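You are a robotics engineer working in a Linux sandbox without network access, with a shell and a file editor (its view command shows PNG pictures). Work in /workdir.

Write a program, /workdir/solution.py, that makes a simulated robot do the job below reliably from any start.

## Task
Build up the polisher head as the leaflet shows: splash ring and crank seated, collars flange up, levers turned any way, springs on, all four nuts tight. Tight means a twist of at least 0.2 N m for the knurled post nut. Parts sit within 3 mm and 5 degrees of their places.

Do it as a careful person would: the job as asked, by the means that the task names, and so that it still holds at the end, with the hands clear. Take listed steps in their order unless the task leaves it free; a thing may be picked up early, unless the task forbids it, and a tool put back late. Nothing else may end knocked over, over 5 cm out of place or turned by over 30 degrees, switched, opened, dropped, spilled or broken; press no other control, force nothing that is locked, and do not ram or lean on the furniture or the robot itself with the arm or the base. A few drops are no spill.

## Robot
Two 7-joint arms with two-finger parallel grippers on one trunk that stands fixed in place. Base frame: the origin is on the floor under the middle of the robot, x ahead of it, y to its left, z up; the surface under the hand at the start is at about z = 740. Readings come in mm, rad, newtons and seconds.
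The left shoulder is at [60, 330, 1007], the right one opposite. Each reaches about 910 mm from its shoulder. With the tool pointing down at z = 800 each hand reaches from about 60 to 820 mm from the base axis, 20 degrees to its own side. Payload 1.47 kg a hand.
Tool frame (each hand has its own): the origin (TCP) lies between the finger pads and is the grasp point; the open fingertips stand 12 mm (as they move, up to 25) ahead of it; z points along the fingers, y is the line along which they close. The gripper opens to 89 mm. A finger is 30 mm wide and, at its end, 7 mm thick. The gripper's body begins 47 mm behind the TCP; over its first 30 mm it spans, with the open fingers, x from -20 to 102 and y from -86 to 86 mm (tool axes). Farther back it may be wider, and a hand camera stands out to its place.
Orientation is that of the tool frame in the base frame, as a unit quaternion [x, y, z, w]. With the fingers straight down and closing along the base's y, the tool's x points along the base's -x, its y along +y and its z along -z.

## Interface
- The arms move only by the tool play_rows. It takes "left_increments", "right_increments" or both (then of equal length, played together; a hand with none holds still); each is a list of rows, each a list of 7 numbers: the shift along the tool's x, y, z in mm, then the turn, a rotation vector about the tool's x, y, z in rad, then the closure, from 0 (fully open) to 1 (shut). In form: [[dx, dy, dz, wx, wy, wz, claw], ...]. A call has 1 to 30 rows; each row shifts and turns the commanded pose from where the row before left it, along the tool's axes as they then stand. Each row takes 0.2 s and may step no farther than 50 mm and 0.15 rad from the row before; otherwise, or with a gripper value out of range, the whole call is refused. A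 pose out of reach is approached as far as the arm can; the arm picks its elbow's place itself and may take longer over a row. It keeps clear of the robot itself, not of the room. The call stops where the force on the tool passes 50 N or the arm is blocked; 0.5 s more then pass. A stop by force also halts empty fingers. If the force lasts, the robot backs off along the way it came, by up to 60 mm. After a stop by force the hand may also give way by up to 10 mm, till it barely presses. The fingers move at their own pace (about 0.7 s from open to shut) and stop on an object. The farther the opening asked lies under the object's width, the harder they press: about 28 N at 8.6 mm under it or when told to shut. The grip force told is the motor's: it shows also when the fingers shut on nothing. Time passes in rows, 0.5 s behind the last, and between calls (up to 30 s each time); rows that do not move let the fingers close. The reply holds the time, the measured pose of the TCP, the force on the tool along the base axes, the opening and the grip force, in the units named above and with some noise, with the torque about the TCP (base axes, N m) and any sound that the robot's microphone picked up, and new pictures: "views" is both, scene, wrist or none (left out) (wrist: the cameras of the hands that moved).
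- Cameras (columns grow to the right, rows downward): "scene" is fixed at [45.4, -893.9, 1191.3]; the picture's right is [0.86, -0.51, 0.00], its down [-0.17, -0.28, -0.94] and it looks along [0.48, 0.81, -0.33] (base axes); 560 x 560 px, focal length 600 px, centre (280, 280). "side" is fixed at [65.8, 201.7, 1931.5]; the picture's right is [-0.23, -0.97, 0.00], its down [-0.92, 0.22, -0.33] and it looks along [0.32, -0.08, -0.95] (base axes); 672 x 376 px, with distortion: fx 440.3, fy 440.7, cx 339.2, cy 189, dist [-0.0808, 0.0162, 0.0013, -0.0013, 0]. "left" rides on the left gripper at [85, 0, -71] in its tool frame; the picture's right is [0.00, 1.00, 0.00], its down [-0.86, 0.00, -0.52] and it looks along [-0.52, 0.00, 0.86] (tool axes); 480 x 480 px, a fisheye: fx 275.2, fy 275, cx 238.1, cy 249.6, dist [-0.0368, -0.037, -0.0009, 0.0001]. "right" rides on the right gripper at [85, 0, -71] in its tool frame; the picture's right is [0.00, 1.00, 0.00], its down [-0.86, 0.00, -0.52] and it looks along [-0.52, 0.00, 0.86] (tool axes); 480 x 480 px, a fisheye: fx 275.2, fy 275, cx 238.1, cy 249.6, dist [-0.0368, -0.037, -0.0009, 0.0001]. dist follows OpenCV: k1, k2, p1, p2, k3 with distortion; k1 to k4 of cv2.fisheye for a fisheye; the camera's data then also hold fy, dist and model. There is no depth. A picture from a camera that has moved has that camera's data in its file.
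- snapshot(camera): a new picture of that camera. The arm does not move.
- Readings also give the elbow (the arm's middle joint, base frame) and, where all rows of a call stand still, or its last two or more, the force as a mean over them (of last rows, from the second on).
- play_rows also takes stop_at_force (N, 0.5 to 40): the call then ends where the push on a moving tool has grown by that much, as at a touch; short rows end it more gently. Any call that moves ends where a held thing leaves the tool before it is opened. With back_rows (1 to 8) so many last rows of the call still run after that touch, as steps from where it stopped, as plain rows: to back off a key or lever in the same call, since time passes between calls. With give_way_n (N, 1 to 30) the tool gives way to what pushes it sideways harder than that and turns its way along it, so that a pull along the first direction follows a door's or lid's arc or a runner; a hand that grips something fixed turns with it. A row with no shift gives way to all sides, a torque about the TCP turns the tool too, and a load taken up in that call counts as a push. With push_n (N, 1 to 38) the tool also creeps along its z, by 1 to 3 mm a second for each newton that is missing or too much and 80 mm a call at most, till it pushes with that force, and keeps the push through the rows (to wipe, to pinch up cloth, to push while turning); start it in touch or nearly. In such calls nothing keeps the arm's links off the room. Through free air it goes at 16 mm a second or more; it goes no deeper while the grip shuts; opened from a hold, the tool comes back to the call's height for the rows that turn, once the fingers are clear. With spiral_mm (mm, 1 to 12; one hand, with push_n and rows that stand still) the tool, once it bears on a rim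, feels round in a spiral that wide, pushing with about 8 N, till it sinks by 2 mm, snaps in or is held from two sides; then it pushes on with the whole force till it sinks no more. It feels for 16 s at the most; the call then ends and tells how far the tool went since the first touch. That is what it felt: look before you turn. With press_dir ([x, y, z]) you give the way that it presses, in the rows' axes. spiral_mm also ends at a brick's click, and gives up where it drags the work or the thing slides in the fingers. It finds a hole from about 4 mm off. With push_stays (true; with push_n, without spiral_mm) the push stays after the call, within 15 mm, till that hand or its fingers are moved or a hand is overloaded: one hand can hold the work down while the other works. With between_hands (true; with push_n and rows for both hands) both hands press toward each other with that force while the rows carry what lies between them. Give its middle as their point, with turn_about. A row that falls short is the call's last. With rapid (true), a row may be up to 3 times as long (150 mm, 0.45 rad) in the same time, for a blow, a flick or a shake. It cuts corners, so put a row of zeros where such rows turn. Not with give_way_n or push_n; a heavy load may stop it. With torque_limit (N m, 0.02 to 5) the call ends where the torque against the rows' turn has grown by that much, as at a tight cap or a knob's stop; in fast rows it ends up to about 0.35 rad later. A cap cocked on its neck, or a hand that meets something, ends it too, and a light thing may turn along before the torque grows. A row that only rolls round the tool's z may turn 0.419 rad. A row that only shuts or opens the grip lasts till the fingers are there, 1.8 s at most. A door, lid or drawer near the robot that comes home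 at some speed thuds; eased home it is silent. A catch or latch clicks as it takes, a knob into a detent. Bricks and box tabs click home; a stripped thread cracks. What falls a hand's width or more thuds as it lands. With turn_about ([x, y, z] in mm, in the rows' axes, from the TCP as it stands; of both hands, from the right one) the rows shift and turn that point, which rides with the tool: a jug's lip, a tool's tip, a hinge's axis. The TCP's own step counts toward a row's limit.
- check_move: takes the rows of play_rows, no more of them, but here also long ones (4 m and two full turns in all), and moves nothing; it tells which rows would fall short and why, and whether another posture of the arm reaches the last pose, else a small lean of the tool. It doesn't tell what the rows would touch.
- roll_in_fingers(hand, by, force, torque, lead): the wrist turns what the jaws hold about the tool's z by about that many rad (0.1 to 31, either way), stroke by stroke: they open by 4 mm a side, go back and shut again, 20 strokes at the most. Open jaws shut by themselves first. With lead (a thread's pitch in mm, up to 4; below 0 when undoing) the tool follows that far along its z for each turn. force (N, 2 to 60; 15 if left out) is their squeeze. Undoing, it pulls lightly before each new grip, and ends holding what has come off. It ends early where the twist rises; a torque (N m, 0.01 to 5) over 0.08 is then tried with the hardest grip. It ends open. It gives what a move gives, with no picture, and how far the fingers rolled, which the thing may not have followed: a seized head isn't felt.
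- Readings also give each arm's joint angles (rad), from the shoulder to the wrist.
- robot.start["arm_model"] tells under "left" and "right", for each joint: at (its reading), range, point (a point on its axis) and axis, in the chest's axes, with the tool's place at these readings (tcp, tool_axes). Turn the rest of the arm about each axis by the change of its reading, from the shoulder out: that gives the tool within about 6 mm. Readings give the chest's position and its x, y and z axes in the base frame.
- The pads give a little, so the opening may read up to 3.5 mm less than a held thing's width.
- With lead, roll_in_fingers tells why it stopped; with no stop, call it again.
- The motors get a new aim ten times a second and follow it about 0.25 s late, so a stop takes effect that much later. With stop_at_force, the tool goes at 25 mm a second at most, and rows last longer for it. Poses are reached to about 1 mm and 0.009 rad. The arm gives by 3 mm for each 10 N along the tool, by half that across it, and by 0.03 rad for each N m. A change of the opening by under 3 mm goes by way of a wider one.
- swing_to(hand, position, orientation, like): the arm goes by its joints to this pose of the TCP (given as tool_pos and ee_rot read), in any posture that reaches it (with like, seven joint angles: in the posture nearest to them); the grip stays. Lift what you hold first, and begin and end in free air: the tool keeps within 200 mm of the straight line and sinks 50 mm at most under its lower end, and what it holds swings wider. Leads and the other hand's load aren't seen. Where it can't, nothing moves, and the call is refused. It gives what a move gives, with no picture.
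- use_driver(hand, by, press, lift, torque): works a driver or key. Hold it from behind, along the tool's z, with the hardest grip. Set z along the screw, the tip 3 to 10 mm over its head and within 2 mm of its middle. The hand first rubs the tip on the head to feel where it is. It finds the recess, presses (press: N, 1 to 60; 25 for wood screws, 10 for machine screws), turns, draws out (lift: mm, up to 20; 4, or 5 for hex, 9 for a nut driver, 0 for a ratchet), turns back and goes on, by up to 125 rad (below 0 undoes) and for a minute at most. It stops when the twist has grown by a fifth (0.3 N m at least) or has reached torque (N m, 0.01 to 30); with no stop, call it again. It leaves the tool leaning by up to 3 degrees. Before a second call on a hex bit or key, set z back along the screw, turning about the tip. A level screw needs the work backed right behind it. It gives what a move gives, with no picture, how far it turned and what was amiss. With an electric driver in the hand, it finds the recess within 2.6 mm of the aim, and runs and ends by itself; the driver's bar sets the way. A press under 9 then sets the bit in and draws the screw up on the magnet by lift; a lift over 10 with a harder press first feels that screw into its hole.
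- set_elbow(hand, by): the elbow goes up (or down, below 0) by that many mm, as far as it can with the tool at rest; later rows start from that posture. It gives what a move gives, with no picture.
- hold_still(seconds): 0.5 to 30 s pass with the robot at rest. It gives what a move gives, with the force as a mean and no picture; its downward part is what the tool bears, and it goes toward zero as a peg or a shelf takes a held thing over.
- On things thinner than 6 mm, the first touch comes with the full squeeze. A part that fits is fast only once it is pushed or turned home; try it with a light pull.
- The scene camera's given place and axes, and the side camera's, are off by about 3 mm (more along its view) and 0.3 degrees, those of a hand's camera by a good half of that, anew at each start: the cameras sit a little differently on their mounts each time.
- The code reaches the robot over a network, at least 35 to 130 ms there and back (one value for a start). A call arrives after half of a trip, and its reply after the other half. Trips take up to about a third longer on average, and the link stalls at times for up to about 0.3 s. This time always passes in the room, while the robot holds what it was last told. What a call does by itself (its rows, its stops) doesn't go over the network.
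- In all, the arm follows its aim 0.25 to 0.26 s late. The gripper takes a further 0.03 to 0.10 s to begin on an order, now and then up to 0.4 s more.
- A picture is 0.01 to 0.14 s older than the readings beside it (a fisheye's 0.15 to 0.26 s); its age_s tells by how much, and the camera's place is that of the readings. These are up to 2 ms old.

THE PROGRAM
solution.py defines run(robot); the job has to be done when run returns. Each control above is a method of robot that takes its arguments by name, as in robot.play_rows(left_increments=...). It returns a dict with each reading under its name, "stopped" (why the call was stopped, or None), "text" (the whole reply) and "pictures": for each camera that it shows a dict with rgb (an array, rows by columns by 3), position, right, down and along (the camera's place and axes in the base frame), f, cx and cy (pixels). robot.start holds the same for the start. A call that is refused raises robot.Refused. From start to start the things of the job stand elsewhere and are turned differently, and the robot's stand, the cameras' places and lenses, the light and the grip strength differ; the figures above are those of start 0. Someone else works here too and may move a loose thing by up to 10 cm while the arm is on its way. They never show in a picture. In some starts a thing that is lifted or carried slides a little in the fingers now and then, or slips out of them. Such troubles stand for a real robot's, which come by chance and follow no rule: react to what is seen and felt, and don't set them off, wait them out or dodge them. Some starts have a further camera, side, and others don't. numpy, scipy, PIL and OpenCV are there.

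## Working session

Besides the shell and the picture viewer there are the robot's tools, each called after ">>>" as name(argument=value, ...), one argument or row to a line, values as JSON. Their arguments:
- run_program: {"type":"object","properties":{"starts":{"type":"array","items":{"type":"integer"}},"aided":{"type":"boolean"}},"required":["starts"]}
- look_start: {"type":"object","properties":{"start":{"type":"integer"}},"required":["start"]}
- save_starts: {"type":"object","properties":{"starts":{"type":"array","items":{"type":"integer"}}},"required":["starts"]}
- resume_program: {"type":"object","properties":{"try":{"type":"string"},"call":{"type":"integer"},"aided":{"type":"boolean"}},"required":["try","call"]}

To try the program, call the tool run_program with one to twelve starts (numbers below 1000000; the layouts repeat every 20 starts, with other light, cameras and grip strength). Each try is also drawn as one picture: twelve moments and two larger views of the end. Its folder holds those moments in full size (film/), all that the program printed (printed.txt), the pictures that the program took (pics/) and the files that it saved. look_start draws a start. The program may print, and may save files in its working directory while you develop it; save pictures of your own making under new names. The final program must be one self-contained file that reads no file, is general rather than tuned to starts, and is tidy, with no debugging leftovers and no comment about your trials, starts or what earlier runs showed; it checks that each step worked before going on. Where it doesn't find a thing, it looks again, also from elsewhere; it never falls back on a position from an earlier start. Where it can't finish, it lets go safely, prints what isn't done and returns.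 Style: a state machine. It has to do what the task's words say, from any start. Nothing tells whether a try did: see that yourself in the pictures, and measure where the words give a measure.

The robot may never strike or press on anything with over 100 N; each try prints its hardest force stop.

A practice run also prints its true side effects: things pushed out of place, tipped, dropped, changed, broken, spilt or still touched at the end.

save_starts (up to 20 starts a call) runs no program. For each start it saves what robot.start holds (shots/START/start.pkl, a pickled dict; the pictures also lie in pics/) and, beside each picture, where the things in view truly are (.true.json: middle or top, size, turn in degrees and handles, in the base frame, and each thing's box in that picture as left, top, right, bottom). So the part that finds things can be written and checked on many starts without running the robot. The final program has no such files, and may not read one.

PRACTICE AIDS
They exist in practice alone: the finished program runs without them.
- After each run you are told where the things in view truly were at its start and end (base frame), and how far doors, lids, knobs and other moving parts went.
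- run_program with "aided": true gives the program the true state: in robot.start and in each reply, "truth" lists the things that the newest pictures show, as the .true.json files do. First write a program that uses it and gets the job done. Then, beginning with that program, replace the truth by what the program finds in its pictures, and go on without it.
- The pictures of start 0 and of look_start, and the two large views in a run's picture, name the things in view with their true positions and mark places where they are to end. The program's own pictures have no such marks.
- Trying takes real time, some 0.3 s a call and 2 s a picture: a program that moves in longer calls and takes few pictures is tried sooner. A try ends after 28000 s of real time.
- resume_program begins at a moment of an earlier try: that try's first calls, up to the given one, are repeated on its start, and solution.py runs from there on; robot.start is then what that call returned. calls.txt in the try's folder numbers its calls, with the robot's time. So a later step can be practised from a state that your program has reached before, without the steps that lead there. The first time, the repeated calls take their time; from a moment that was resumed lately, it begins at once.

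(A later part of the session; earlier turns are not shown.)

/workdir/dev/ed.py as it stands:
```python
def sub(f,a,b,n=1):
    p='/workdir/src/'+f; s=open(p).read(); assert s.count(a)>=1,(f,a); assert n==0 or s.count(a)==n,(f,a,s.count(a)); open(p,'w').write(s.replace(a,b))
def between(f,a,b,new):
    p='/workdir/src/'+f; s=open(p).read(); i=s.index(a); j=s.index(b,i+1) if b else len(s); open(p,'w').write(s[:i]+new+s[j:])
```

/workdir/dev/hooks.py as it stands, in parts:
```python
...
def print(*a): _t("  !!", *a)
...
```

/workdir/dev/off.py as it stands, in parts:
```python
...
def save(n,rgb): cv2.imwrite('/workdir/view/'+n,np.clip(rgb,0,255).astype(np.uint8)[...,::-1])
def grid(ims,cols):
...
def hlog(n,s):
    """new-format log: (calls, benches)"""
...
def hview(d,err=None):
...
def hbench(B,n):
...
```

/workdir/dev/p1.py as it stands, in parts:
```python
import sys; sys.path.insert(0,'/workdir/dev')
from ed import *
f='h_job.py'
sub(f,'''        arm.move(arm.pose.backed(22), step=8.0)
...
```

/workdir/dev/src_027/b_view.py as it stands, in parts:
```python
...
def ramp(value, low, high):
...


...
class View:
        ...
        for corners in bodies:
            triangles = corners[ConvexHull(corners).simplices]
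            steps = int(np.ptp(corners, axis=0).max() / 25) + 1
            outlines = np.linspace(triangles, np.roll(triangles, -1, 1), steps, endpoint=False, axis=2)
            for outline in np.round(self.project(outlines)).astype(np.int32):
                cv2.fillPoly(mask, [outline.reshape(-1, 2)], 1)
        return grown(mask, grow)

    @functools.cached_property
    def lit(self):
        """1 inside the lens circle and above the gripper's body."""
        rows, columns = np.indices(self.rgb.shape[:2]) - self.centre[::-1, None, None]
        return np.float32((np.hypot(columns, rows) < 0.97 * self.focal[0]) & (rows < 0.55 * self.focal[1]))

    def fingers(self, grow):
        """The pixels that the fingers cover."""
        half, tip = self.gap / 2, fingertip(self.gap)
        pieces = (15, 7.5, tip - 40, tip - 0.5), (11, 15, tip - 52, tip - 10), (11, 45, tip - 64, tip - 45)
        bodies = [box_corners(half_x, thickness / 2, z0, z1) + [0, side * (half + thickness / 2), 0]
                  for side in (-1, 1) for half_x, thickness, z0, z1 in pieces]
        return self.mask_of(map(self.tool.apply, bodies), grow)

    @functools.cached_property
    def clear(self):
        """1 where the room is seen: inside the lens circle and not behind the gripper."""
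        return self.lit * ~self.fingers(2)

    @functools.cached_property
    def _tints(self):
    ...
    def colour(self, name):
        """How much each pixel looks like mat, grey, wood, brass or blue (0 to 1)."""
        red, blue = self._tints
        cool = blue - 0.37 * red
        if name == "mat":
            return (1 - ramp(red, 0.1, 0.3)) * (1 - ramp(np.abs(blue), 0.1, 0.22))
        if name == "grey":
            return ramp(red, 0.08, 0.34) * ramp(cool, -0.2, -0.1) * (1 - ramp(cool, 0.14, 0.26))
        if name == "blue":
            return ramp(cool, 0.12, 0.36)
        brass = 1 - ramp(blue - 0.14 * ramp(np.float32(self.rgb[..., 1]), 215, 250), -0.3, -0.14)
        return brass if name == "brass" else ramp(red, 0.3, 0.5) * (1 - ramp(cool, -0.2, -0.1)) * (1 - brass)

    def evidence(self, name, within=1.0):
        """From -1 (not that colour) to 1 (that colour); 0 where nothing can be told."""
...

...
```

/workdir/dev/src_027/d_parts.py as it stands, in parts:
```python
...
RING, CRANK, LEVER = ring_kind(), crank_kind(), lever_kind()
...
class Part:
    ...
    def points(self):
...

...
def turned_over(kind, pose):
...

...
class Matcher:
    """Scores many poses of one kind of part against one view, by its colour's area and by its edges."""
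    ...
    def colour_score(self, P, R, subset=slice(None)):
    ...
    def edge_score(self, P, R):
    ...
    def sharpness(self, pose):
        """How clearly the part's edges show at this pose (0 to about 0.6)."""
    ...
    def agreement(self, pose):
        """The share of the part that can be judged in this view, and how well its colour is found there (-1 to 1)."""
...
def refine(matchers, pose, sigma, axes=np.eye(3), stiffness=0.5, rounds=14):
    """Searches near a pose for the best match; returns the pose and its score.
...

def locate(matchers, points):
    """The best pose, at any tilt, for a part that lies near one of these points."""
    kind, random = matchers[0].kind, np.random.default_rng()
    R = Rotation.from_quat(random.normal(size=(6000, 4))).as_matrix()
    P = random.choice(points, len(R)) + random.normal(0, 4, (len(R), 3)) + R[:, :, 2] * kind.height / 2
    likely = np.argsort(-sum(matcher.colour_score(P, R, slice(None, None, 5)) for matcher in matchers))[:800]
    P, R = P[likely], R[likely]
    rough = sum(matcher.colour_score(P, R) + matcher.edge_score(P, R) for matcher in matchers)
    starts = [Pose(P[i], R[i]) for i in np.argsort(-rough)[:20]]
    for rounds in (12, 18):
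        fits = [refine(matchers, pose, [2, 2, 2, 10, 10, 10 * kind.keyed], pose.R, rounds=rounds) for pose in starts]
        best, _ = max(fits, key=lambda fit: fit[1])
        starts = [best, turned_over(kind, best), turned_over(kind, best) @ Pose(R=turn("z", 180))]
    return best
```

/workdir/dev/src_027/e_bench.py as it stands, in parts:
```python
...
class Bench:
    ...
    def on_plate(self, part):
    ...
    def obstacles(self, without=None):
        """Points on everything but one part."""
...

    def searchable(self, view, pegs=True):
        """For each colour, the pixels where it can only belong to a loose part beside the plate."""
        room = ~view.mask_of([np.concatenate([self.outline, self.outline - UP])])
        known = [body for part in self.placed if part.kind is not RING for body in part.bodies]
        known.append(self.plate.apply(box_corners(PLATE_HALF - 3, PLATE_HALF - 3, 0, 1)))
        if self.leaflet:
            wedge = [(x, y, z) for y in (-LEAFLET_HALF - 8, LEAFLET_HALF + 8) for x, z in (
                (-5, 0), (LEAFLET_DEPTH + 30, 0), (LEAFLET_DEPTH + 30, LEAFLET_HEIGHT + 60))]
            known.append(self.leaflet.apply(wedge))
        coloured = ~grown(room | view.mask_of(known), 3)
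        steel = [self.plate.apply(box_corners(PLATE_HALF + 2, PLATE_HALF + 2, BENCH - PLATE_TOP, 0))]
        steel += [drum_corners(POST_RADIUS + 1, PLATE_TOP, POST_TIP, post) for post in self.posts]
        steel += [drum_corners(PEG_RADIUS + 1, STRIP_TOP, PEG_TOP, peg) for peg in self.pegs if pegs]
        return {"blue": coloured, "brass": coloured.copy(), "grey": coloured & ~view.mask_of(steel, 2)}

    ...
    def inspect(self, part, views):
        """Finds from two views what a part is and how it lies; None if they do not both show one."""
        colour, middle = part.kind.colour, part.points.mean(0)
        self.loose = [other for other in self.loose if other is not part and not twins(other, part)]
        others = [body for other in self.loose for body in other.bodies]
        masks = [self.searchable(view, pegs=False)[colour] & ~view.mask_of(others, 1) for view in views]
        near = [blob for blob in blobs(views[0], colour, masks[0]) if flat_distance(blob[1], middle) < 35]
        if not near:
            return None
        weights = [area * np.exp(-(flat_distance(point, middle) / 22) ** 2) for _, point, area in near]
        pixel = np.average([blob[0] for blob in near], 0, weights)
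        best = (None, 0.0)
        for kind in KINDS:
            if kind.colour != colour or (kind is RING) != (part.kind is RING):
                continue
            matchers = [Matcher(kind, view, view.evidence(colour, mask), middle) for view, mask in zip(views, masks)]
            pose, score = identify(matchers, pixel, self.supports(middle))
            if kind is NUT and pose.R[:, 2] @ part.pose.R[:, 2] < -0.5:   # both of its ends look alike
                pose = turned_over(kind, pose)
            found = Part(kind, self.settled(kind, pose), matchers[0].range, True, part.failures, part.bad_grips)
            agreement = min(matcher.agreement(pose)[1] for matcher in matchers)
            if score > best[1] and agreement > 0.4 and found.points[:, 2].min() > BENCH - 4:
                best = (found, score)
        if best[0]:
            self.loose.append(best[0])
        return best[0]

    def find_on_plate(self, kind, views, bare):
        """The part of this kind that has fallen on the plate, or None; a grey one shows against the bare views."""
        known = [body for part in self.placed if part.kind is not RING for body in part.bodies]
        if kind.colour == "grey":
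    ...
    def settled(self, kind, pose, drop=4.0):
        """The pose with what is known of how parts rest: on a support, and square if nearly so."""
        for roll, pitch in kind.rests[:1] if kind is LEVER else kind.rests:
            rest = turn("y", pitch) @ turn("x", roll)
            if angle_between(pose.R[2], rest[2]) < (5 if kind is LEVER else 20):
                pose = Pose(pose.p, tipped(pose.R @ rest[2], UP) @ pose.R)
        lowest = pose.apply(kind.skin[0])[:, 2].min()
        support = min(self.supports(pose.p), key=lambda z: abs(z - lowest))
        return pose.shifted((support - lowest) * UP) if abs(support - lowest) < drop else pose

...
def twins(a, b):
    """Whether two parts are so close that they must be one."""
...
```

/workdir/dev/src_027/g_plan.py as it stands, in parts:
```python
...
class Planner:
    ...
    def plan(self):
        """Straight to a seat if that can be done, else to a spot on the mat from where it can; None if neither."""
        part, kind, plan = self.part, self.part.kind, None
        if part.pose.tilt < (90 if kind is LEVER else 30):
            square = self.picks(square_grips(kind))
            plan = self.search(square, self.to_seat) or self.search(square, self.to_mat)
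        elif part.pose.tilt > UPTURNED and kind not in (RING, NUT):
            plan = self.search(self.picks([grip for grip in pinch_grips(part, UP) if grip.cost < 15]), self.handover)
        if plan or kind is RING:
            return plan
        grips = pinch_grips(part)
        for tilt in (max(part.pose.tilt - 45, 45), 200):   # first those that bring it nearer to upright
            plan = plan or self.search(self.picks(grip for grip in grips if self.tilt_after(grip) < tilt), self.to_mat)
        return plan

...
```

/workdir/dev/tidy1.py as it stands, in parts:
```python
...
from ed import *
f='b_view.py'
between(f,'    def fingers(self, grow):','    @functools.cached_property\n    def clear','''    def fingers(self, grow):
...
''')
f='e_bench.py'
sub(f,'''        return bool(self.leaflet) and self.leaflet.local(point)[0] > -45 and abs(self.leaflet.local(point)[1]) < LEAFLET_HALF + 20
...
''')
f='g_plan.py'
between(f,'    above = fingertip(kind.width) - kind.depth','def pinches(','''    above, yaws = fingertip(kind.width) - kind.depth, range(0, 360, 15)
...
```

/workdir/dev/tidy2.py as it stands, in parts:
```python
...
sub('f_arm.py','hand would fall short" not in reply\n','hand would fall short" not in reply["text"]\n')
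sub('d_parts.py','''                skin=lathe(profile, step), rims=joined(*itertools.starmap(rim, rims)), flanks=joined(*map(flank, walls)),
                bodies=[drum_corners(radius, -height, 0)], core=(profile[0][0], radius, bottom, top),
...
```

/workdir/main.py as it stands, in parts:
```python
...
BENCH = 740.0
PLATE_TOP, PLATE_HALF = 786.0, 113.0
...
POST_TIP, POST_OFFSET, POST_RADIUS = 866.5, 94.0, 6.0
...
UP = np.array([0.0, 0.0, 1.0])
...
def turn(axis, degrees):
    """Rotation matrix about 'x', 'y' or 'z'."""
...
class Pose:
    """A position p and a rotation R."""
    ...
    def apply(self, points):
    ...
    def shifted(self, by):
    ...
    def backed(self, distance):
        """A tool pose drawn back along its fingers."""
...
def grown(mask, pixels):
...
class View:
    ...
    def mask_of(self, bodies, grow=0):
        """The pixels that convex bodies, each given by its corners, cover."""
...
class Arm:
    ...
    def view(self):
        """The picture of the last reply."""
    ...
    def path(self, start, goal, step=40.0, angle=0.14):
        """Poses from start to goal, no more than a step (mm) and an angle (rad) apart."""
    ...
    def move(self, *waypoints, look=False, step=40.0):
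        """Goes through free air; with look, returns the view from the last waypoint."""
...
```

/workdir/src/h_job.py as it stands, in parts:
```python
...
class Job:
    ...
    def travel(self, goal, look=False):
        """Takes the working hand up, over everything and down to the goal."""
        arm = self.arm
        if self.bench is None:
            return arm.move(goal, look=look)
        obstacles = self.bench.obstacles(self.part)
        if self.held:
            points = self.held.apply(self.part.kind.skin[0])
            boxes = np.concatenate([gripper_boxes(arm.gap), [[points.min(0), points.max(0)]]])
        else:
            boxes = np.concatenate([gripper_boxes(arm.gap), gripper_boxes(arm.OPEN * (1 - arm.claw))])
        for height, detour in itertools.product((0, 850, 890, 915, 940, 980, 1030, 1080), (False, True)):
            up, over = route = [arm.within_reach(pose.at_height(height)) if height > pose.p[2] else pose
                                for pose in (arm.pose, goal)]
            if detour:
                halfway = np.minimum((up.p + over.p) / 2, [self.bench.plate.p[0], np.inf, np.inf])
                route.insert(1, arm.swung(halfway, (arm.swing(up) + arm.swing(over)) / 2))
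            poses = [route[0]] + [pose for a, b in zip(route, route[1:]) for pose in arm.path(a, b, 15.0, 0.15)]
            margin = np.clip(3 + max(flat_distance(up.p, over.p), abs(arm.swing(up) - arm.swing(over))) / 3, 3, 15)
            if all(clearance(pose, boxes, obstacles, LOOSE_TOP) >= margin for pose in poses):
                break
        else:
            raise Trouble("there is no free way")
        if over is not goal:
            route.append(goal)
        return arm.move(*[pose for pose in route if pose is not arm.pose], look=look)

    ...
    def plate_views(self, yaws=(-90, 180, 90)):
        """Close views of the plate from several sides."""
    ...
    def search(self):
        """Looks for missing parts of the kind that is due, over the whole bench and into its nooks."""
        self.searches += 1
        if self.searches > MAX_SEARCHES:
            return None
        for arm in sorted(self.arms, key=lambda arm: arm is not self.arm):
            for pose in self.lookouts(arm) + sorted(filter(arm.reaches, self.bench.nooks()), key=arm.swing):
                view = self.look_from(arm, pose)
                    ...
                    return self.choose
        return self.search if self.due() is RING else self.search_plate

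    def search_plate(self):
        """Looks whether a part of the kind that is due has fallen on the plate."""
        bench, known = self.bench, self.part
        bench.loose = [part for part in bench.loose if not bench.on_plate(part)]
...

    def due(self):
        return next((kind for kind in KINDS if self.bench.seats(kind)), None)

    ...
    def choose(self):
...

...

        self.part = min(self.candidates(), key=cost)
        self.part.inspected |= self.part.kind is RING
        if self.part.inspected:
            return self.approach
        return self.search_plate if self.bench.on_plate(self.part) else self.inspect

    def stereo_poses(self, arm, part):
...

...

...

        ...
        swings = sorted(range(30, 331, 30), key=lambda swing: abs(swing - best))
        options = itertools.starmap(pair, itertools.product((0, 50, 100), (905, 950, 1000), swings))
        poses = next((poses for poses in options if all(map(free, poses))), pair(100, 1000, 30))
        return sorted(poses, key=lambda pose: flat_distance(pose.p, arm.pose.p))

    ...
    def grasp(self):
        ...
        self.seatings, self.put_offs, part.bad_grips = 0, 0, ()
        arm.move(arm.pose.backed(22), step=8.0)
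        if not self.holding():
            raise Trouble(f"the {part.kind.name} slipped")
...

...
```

View /workdir/view/a.png

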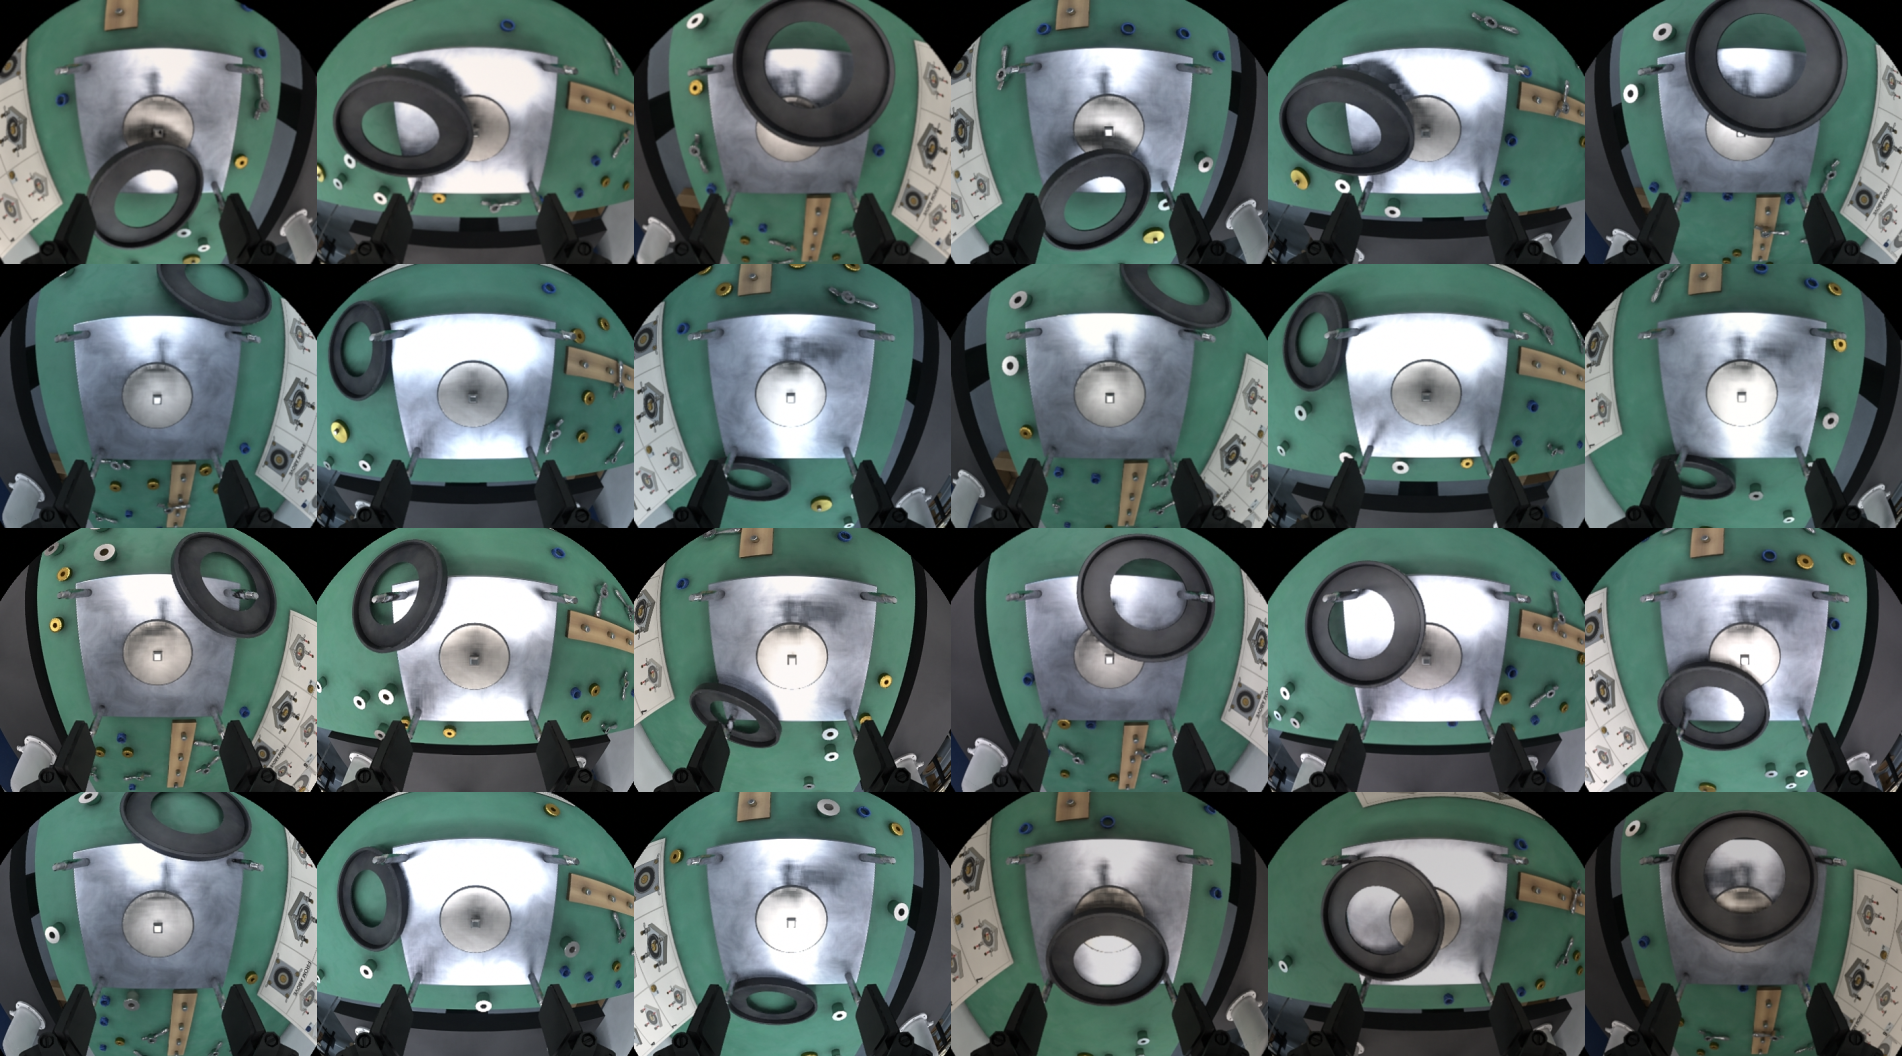

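```bash
cd /workdir; cat > dev/p2.py <<'E'
import sys; sys.path.insert(0,'/workdir/dev')
from ed import *
f='b_view.py'
between(f,'    @functools.cached_property\n    def _tints','        cool = blue','''    @functools.cached_property
    def _tints(self):
        """Log ratios of red and of blue to green, and the log of green itself, less those of the mat."""
        rgb = cv2.GaussianBlur(np.float32(self.rgb), (0, 0), 0.5) + 4
        red, blue, light = np.log([rgb[..., 0] / rgb[..., 1], rgb[..., 2] / rgb[..., 1], rgb[..., 1]])
        green = (red < -0.25) & (blue < 0.05) & (blue > -0.35) & (rgb[..., 1] > 45) & (self.clear > 0)
        mat = [np.median(c[green]) for c in (red, blue, light)] if green.sum() > 300 else [-0.46, -0.13, 4.7]
        return red - mat[0], blue - mat[1], light - mat[2]

    def colour(self, name):
        """How much each pixel looks like mat, grey, dark grey, wood, brass or blue (0 to 1)."""
        red, blue, light = self._tints
''')
sub(f,'''        if name == "blue":
''','''        if name == "dark":
            return self.colour("grey") * (1 - ramp(light, -0.3, 0.0))
        if name == "blue":
''')
E
python dev/p2.py; sh dev/build.sh; cat > dev/t42.py <<'E'
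from off import *
ims=[]
for s in (141,142,143,145,147,149,151,140):
    C,B=hlog(29,s)
    P=[c for c in C if c['state']=='plate' and c['reply']['pictures']]
    for c in P[:3]:
        v=hview(c); l=v._tints[2]; g=v.colour('grey')
        im=np.stack([128+127*v.evidence('dark')]*3,-1)
        ims+=[cv2.resize(im[:400],None,fx=.5,fy=.5,interpolation=cv2.INTER_AREA)]
save('a.png',grid(ims,6))
E
cd dev; python t42.py
```

```text
(no output)
```

View /workdir/view/a.png

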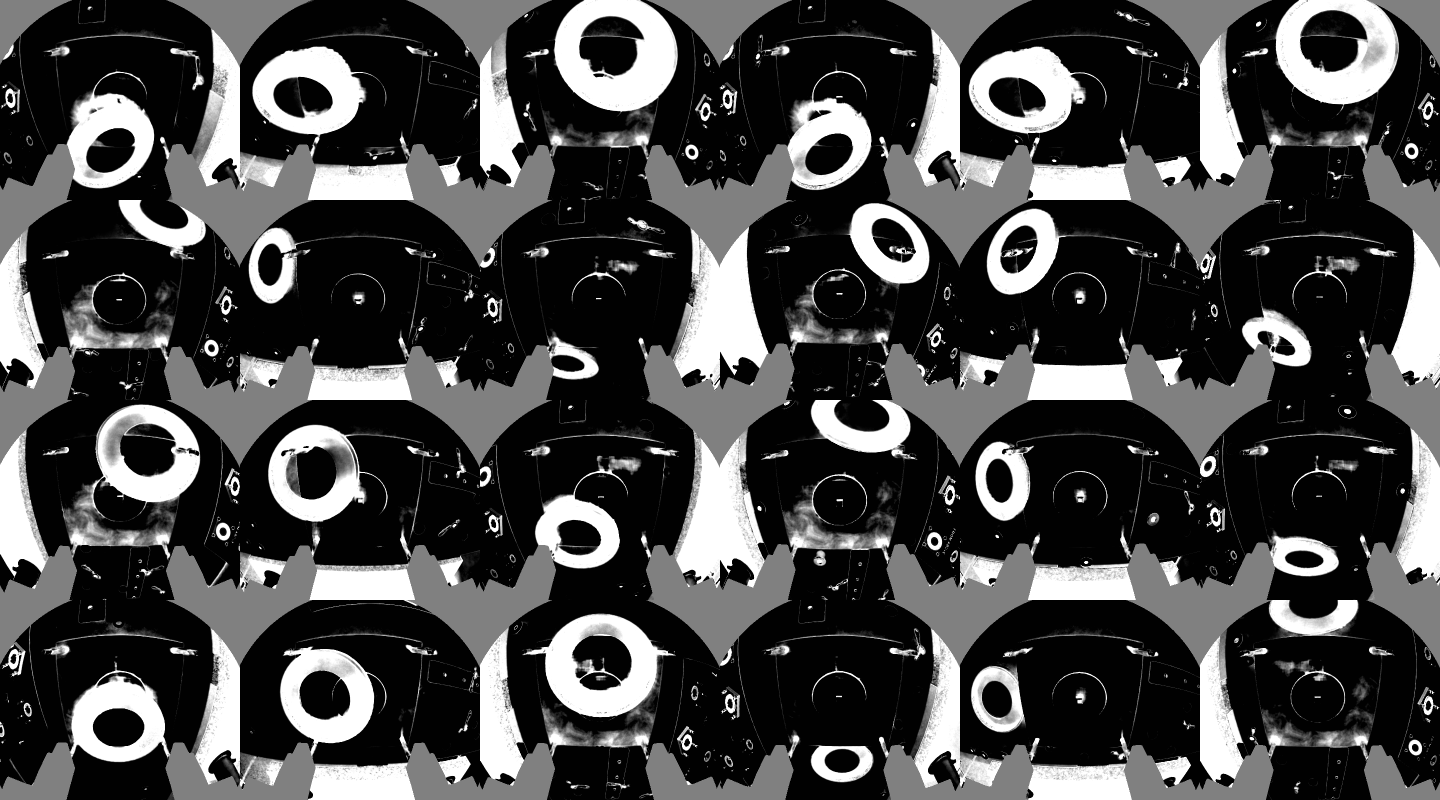

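```bash
cd /workdir; cat > dev/p3.py <<'E'
import sys; sys.path.insert(0,'/workdir/dev')
from ed import *
f='d_parts.py'
between(f,'def locate(matchers, points):',None,'''def likeliest(matchers, P, R, count):
    """Of many guesses at a part's pose, the few that match best."""
    likely = np.argsort(-sum(matcher.colour_score(P, R, slice(None, None, 5)) for matcher in matchers))[:40 * count]
    P, R = P[likely], R[likely]
    rough = sum(matcher.colour_score(P, R) + matcher.edge_score(P, R) for matcher in matchers)
    return [Pose(P[i], R[i]) for i in np.argsort(-rough)[:count]]


def best_fit(matchers, starts, sigma, rounds):
    """The best pose near any of several; sigma is given in the part's own axes."""
    return max((refine(matchers, pose, sigma, pose.R, rounds=rounds) for pose in starts), key=lambda fit: fit[1])[0]


def locate(matchers, points):
    """The best pose, at any tilt, for a small part that lies near one of these points."""
    kind, random = matchers[0].kind, np.random.default_rng()
    R = Rotation.from_quat(random.normal(size=(6000, 4))).as_matrix()
    P = random.choice(points, len(R)) + random.normal(0, 4, (len(R), 3)) + R[:, :, 2] * kind.height / 2
    sigma = [2, 2, 2, 10, 10, 10 * kind.keyed]
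    pose = best_fit(matchers, likeliest(matchers, P, R, 20), sigma, 12)
    over = turned_over(kind, pose)
    return best_fit(matchers, [pose, over, over @ Pose(R=turn("z", 180))], sigma, 18)


def locate_ring(matchers, near, reach):
    """The best pose for the ring within reach of a point; it may lean on whatever is there."""
    random = np.random.default_rng()
    P = random.uniform([*(near[:2] - reach), BENCH + 10], [*(near[:2] + reach), POST_TIP - 20], (int(25 * reach), 3))
    R = Rotation.from_rotvec(random.normal(0, 14, P.shape), degrees=True).as_matrix()
    pose = best_fit(matchers, likeliest(matchers, P, R, 5), [10, 10, 10, 7, 7, 0], 12)
    return best_fit(matchers, [pose] * 1, [2, 2, 2, 1.5, 1.5, 0], 16)


''')
sub(f,'[pose] * 1','[pose]')
f='e_bench.py'
sub(f,'''        room = ~view.mask_of([np.concatenate([self.outline, self.outline - UP])])
''','')
sub(f,'coloured = ~grown(room | view.mask_of(known), 3)','coloured = ~grown(~self.mat_in(view) | view.mask_of(known), 3)')
sub(f,'''    def searchable(self, view, pegs=True):''','''    def mat_in(self, view):
        """The pixels that show the mat or what is on it."""
        return view.mask_of([np.concatenate([self.outline, self.outline - UP])])

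    def searchable(self, view, pegs=True):''')
sub(f,'''        self.loose = [other for other in self.loose if other is not part and not twins(other, part)]
''','''        self.loose = [other for other in self.loose if other is not part and not twins(other, part)]
        if part.kind is RING:
            return self.keep(self.find_ring(views, middle, 70.0), part)
''')
sub(f,'''            if kind.colour != colour or (kind is RING) != (part.kind is RING):
''','''            if kind.colour != colour or kind is RING:
''')
sub(f,'''            found = Part(kind, self.settled(kind, pose), matchers[0].range, True, part.failures, part.bad_grips)
''','''            found = Part(kind, self.settled(kind, pose), matchers[0].range, True)
''')
sub(f,'''        if best[0]:
            self.loose.append(best[0])
        return best[0]

    def find_on_plate(self, kind, views, bare):
        """The part of this kind that has fallen on the plate, or None; a grey one shows against the bare views."""
''','''        return self.keep(best[0], part)

    def keep(self, found, known):
        """Adds a part that was found, if one was, with the record of the part that it stands for."""
        if found:
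            self.loose.append(found)
            if known:
                found.failures, found.bad_grips = known.failures, known.bad_grips
        return found

    def find_ring(self, views, near, reach):
        """The ring, if the views show it within reach of a point."""
        matchers = [Matcher(RING, view, view.evidence("dark", self.mat_in(view)), near) for view in views]
        pose = locate_ring(matchers, near, reach)
        if min(agreement for judged, agreement in (m.agreement(pose) for m in matchers) if judged > 0.2) < 0.3:
            return None
        return Part(RING, self.settled(RING, pose), matchers[0].range, True)

    def find_on_plate(self, kind, views, bare):
        """The part of this kind that has fallen on the plate, or None; a grey one shows against the bare views."""
        if kind is RING:
            return self.find_ring(views, self.plate.p, PLATE_HALF + RING.radius)
''')
sub(f,'''< (5 if kind is LEVER else 20):''','''< {RING: 2, LEVER: 5}.get(kind, 20):''')
f='g_plan.py'
sub(f,'if part.pose.tilt < (90 if kind is LEVER else 30):','if part.pose.tilt < {RING: 50, LEVER: 90}.get(kind, 30):')
f='h_job.py'
sub(f,'obstacles = self.bench.obstacles(self.part)\n        if self.held:','obstacles = self.bench.obstacles()\n        if self.held:')
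sub(f,'return self.search if self.due() is RING else self.search_plate','return self.search_plate')
between(f,'        bench, known = self.bench, self.part','    def due(self)','''        bench, views = self.bench, self.plate_views()
        bench.loose = [part for part in bench.loose if not bench.on_plate(part)]
        self.part = bench.keep(bench.find_on_plate(self.due(), views, self.bare), self.part)
        return self.approach if self.part else self.choose

''')
sub(f,'''        self.part.inspected |= self.part.kind is RING
''','')
sub(f,'''        options = itertools.starmap(pair, itertools.product((0, 50, 100), (905, 950, 1000), swings))
''','''        heights = (950, 1000) if part.kind is RING else (905, 950, 1000)
        options = itertools.starmap(pair, itertools.product((0, 50, 100), heights, swings))
''')
sub(f,'''        arm.move(arm.pose.backed(22), step=8.0)
''','''        # A ring may hang on a post.
        arm.move(arm.pose.shifted(22 * UP) if part.kind is RING else arm.pose.backed(22), step=8.0)
''')
E
python dev/p3.py; sh dev/build.sh; python dev/lint.py; cat > dev/t43.py <<'E'
from off import *
import time
for s in range(140,152):
    C,B=hlog(29,s); b=hbench(B,999)
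    V=[hview(c) for c in C if c['state']=='plate' and c['reply']['pictures']]
    V0=[hview(c) for c in C if c['state']=='bare' and c['reply']['pictures']]
    T=[t for c in C if c['state'] in('plate','wide') for t in c['reply'].get('truth',[]) if 'splash' in t['name']][-1]
    for name,vs in (('drop',V),('drop',V),('bare',V0)):
        t=time.time(); ms=[Matcher(RING, v, v.evidence("dark", b.mat_in(v)), b.plate.p) for v in vs]
        p=locate_ring(ms,b.plate.p,203.)
        print(s,name,p.apply([0,0,-8])-T['centre'] if name=='drop' else p.p,'tilt %.1f'%p.tilt,T['tilt'],np.array([m.agreement(p) for m in ms]).ravel(),np.array([m.sharpness(p) for m in ms]),'%.1fs'%(time.time()-t))
E
cd dev; OMP_NUM_THREADS=1 python t43.py
```

```text
unused local explain mask 936
unused local explain mask 937
2181 lines; 0 over 120 max 120
140 drop [-0.48  0.88  3.81] tilt 7.6 0 [1.   0.49 1.   0.61 0.63 0.86] [0.27 0.25 0.19] 2.3s
140 drop [-0.35  0.92  3.82] tilt 7.7 0 [1.   0.49 1.   0.61 0.63 0.85] [0.27 0.25 0.19] 2.3s
140 bare [ 268.26 -168.45  869.55] tilt 40.8 0 [0. 0. 0. 0. 0. 0.] [0.   0.19 0.38] 2.4s
141 drop [ 0.06  0.43 -1.01] tilt 28.5 28 [0.96 0.94 1.   0.96 0.96 0.99] [0.39 0.42 0.35] 2.3s
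141 drop [-0.02  0.35 -0.9 ] tilt 28.7 28 [0.96 0.94 1.   0.96 0.96 0.99] [0.38 0.42 0.35] 2.2s
141 bare [322.65 -22.3  867.2 ] tilt 29.4 28 [0. 0. 0. 0. 0. 0.] [ 0.09 -0.04  0.14] 2.5s
142 drop [ 1.49  0.34 -0.87] tilt 28.3 28 [0.95 0.9  1.   0.94 0.93 0.94] [0.4  0.44 0.4 ] 2.3s
142 drop [ 1.49  0.4  -0.83] tilt 28.4 28 [0.95 0.9  1.   0.94 0.92 0.94] [0.4  0.44 0.4 ] 2.2s
142 bare [ 282.33 -151.7   878.98] tilt 39.3 28 [ 0.    0.    0.    0.    0.   -0.93] [0.   0.2  0.44] 2.5s
143 drop [-0.61  0.01 -1.09] tilt 16.0 16 [0.67 0.93 1.   0.76 0.77 0.69] [0.33 0.4  0.37] 2.4s
143 drop [-0.6   0.02 -0.95] tilt 16.2 16 [0.67 0.93 1.   0.77 0.77 0.7 ] [0.32 0.4  0.37] 2.3s
143 bare [ 229.21 -235.03  852.94] tilt 42.3 16 [0. 0. 0. 0. 0. 0.] [0.22 0.15 0.  ] 2.6s
144 drop [-0.73  0.34  0.16] tilt 16.5 16 [0.66 0.92 0.99 0.8  0.68 0.68] [0.33 0.39 0.37] 2.4s
144 drop [-0.65  0.35  0.11] tilt 16.6 16 [0.66 0.92 0.99 0.8  0.68 0.68] [0.32 0.39 0.37] 2.3s
144 bare [698.41 220.26 754.43] tilt 6.1 16 [0.42 0.79 0.6  0.77 0.54 0.69] [0.25 0.28 0.32] 2.5s
145 drop [ 0.21  0.97 -2.25] tilt 21.8 22 [1.   0.96 1.   0.94 0.93 0.91] [0.34 0.38 0.42] 2.3s
145 drop [ 0.2   0.86 -2.25] tilt 21.9 22 [1.   0.96 1.   0.94 0.93 0.91] [0.35 0.38 0.41] 2.3s
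145 bare [628.61 218.07 753.32] tilt 7.3 22 [0.39 0.76 0.49 0.77 0.47 0.77] [0.31 0.29 0.32] 2.4s
146 drop [ 0.51 -0.25 -1.46] tilt 3.2 0 [ 0.97  0.29  1.   -0.09  0.61  0.67] [0.35 0.34 0.34] 2.3s
146 drop [ 0.51 -0.23 -1.44] tilt 3.5 0 [ 0.97  0.29  1.   -0.09  0.61  0.67] [0.35 0.34 0.33] 2.4s
146 bare [556.47 523.17 768.04] tilt 41.9 0 [0.7  0.74 0.51 0.67 0.   0.  ] [0.15 0.04 0.  ] 2.6s
147 drop [-0.67  0.27 -0.73] tilt 6.3 5 [1.   0.83 1.   0.78 0.97 0.94] [0.41 0.43 0.43] 2.3s
147 drop [-0.5   0.13 -0.71] tilt 5.9 5 [1.   0.82 1.   0.78 0.97 0.94] [0.41 0.44 0.43] 2.3s
147 bare [192.6  159.88 860.92] tilt 11.4 5 [0. 0. 0. 0. 0. 0.] [0.   0.33 0.13] 2.5s
148 drop [-0.32  0.06 -0.18] tilt 1.9 0 [0.75 0.41 0.95 0.62 0.59 0.88] [0.37 0.38 0.34] 2.3s
148 drop [-0.55 -0.1  -0.25] tilt 2.2 0 [0.75 0.41 0.95 0.61 0.59 0.88] [0.37 0.38 0.37] 2.3s
148 bare [241.47 223.92 849.47] tilt 10.6 0 [0. 0. 0. 0. 0. 0.] [0.25 0.19 0.  ] 2.5s
149 drop [-0.24  0.8  -0.85] tilt 17.8 18 [0.77 0.97 1.   0.84 0.99 0.88] [0.36 0.41 0.41] 2.4s
149 drop [-0.25  0.82 -0.91] tilt 17.7 18 [0.77 0.97 1.   0.85 0.99 0.88] [0.36 0.4  0.41] 2.3s
149 bare [ 245.57 -223.32  849.82] tilt 11.1 18 [0. 0. 0. 0. 0. 0.] [0.2  0.13 0.  ] 2.6s
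150 drop [ 0.84  0.2  -2.71] tilt 2.1 0 [0.47 0.56 1.   0.65 0.99 0.64] [0.31 0.34 0.42] 2.4s
150 drop [ 1.12  0.46 -3.23] tilt 2.1 0 [0.46 0.57 1.   0.66 0.99 0.63] [0.31 0.33 0.43] 2.4s
150 bare [ 216.07 -220.41  865.71] tilt 50.1 0 [ 0.   -0.97  0.    0.    0.    0.  ] [0.15 0.18 0.  ] 2.4s
151 drop [ 0.05  1.37 -1.62] tilt 9.5 8 [1.   0.99 1.   0.93 1.   0.96] [0.46 0.45 0.35] 2.3s
151 drop [ 0.14  1.35 -1.58] tilt 9.5 8 [1.   0.99 1.   0.94 1.   0.96] [0.46 0.45 0.34] 2.3s
151 bare [225.22 255.88 848.03] tilt 43.5 8 [0. 0. 0. 0. 0. 0.] [0.2 0.2 0. ] 2.6s
```

```bash
cd /workdir; ls; ls src dev; wc -l src/*.py
```

```text
dev
main.py
pics
runs
shots
solution.py
src
start0
view
dev:
__pycache__
ba.py
build.sh
cam.py
dr.py
e0.pkl
e1.py
e10.py
e11.py
e2.py
e3.py
e4.py
e5.py
e6.py
e7.py
e8.py
e9.py
ed.py
hooks.py
jj.py
ld.py
lint.py
mv.py
off.py
p1.py
p2.py
p3.py
pl.py
replay.py
src_024
src_026
src_027
st.sh
sum.sh
t1.py
t10.py
t11.py
t12.py
t13.py
t14.py
t15.py
t16.py
t17.py
t18.py
t19.py
t2.py
t20.py
t21.py
t22.py
t23.py
t24.py
t25.py
t26.py
t27.py
t28.py
t29.py
t3.py
t30.py
t31.py
t32.py
t33.py
t34.py
t35.py
t36.py
t37.py
t38.py
t39.py
t4.py
t40.py
t41.py
t42.py
t43.py
t5.py
t6.py
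t7.py
t8.py
t9.py
tidy1.py
tidy2.py
tr.sh
vi.py
x1.py
x2.py
x3.py
x4.py
x5.py
x6.py
x7.py

src:
a_base.py
b_view.py
c_fixtures.py
d_parts.py
e_bench.py
f_arm.py
g_plan.py
h_job.py
   146 src/a_base.py
   176 src/b_view.py
   120 src/c_fixtures.py
   383 src/d_parts.py
   272 src/e_bench.py
   219 src/f_arm.py
   309 src/g_plan.py
   556 src/h_job.py
  2181 total
```

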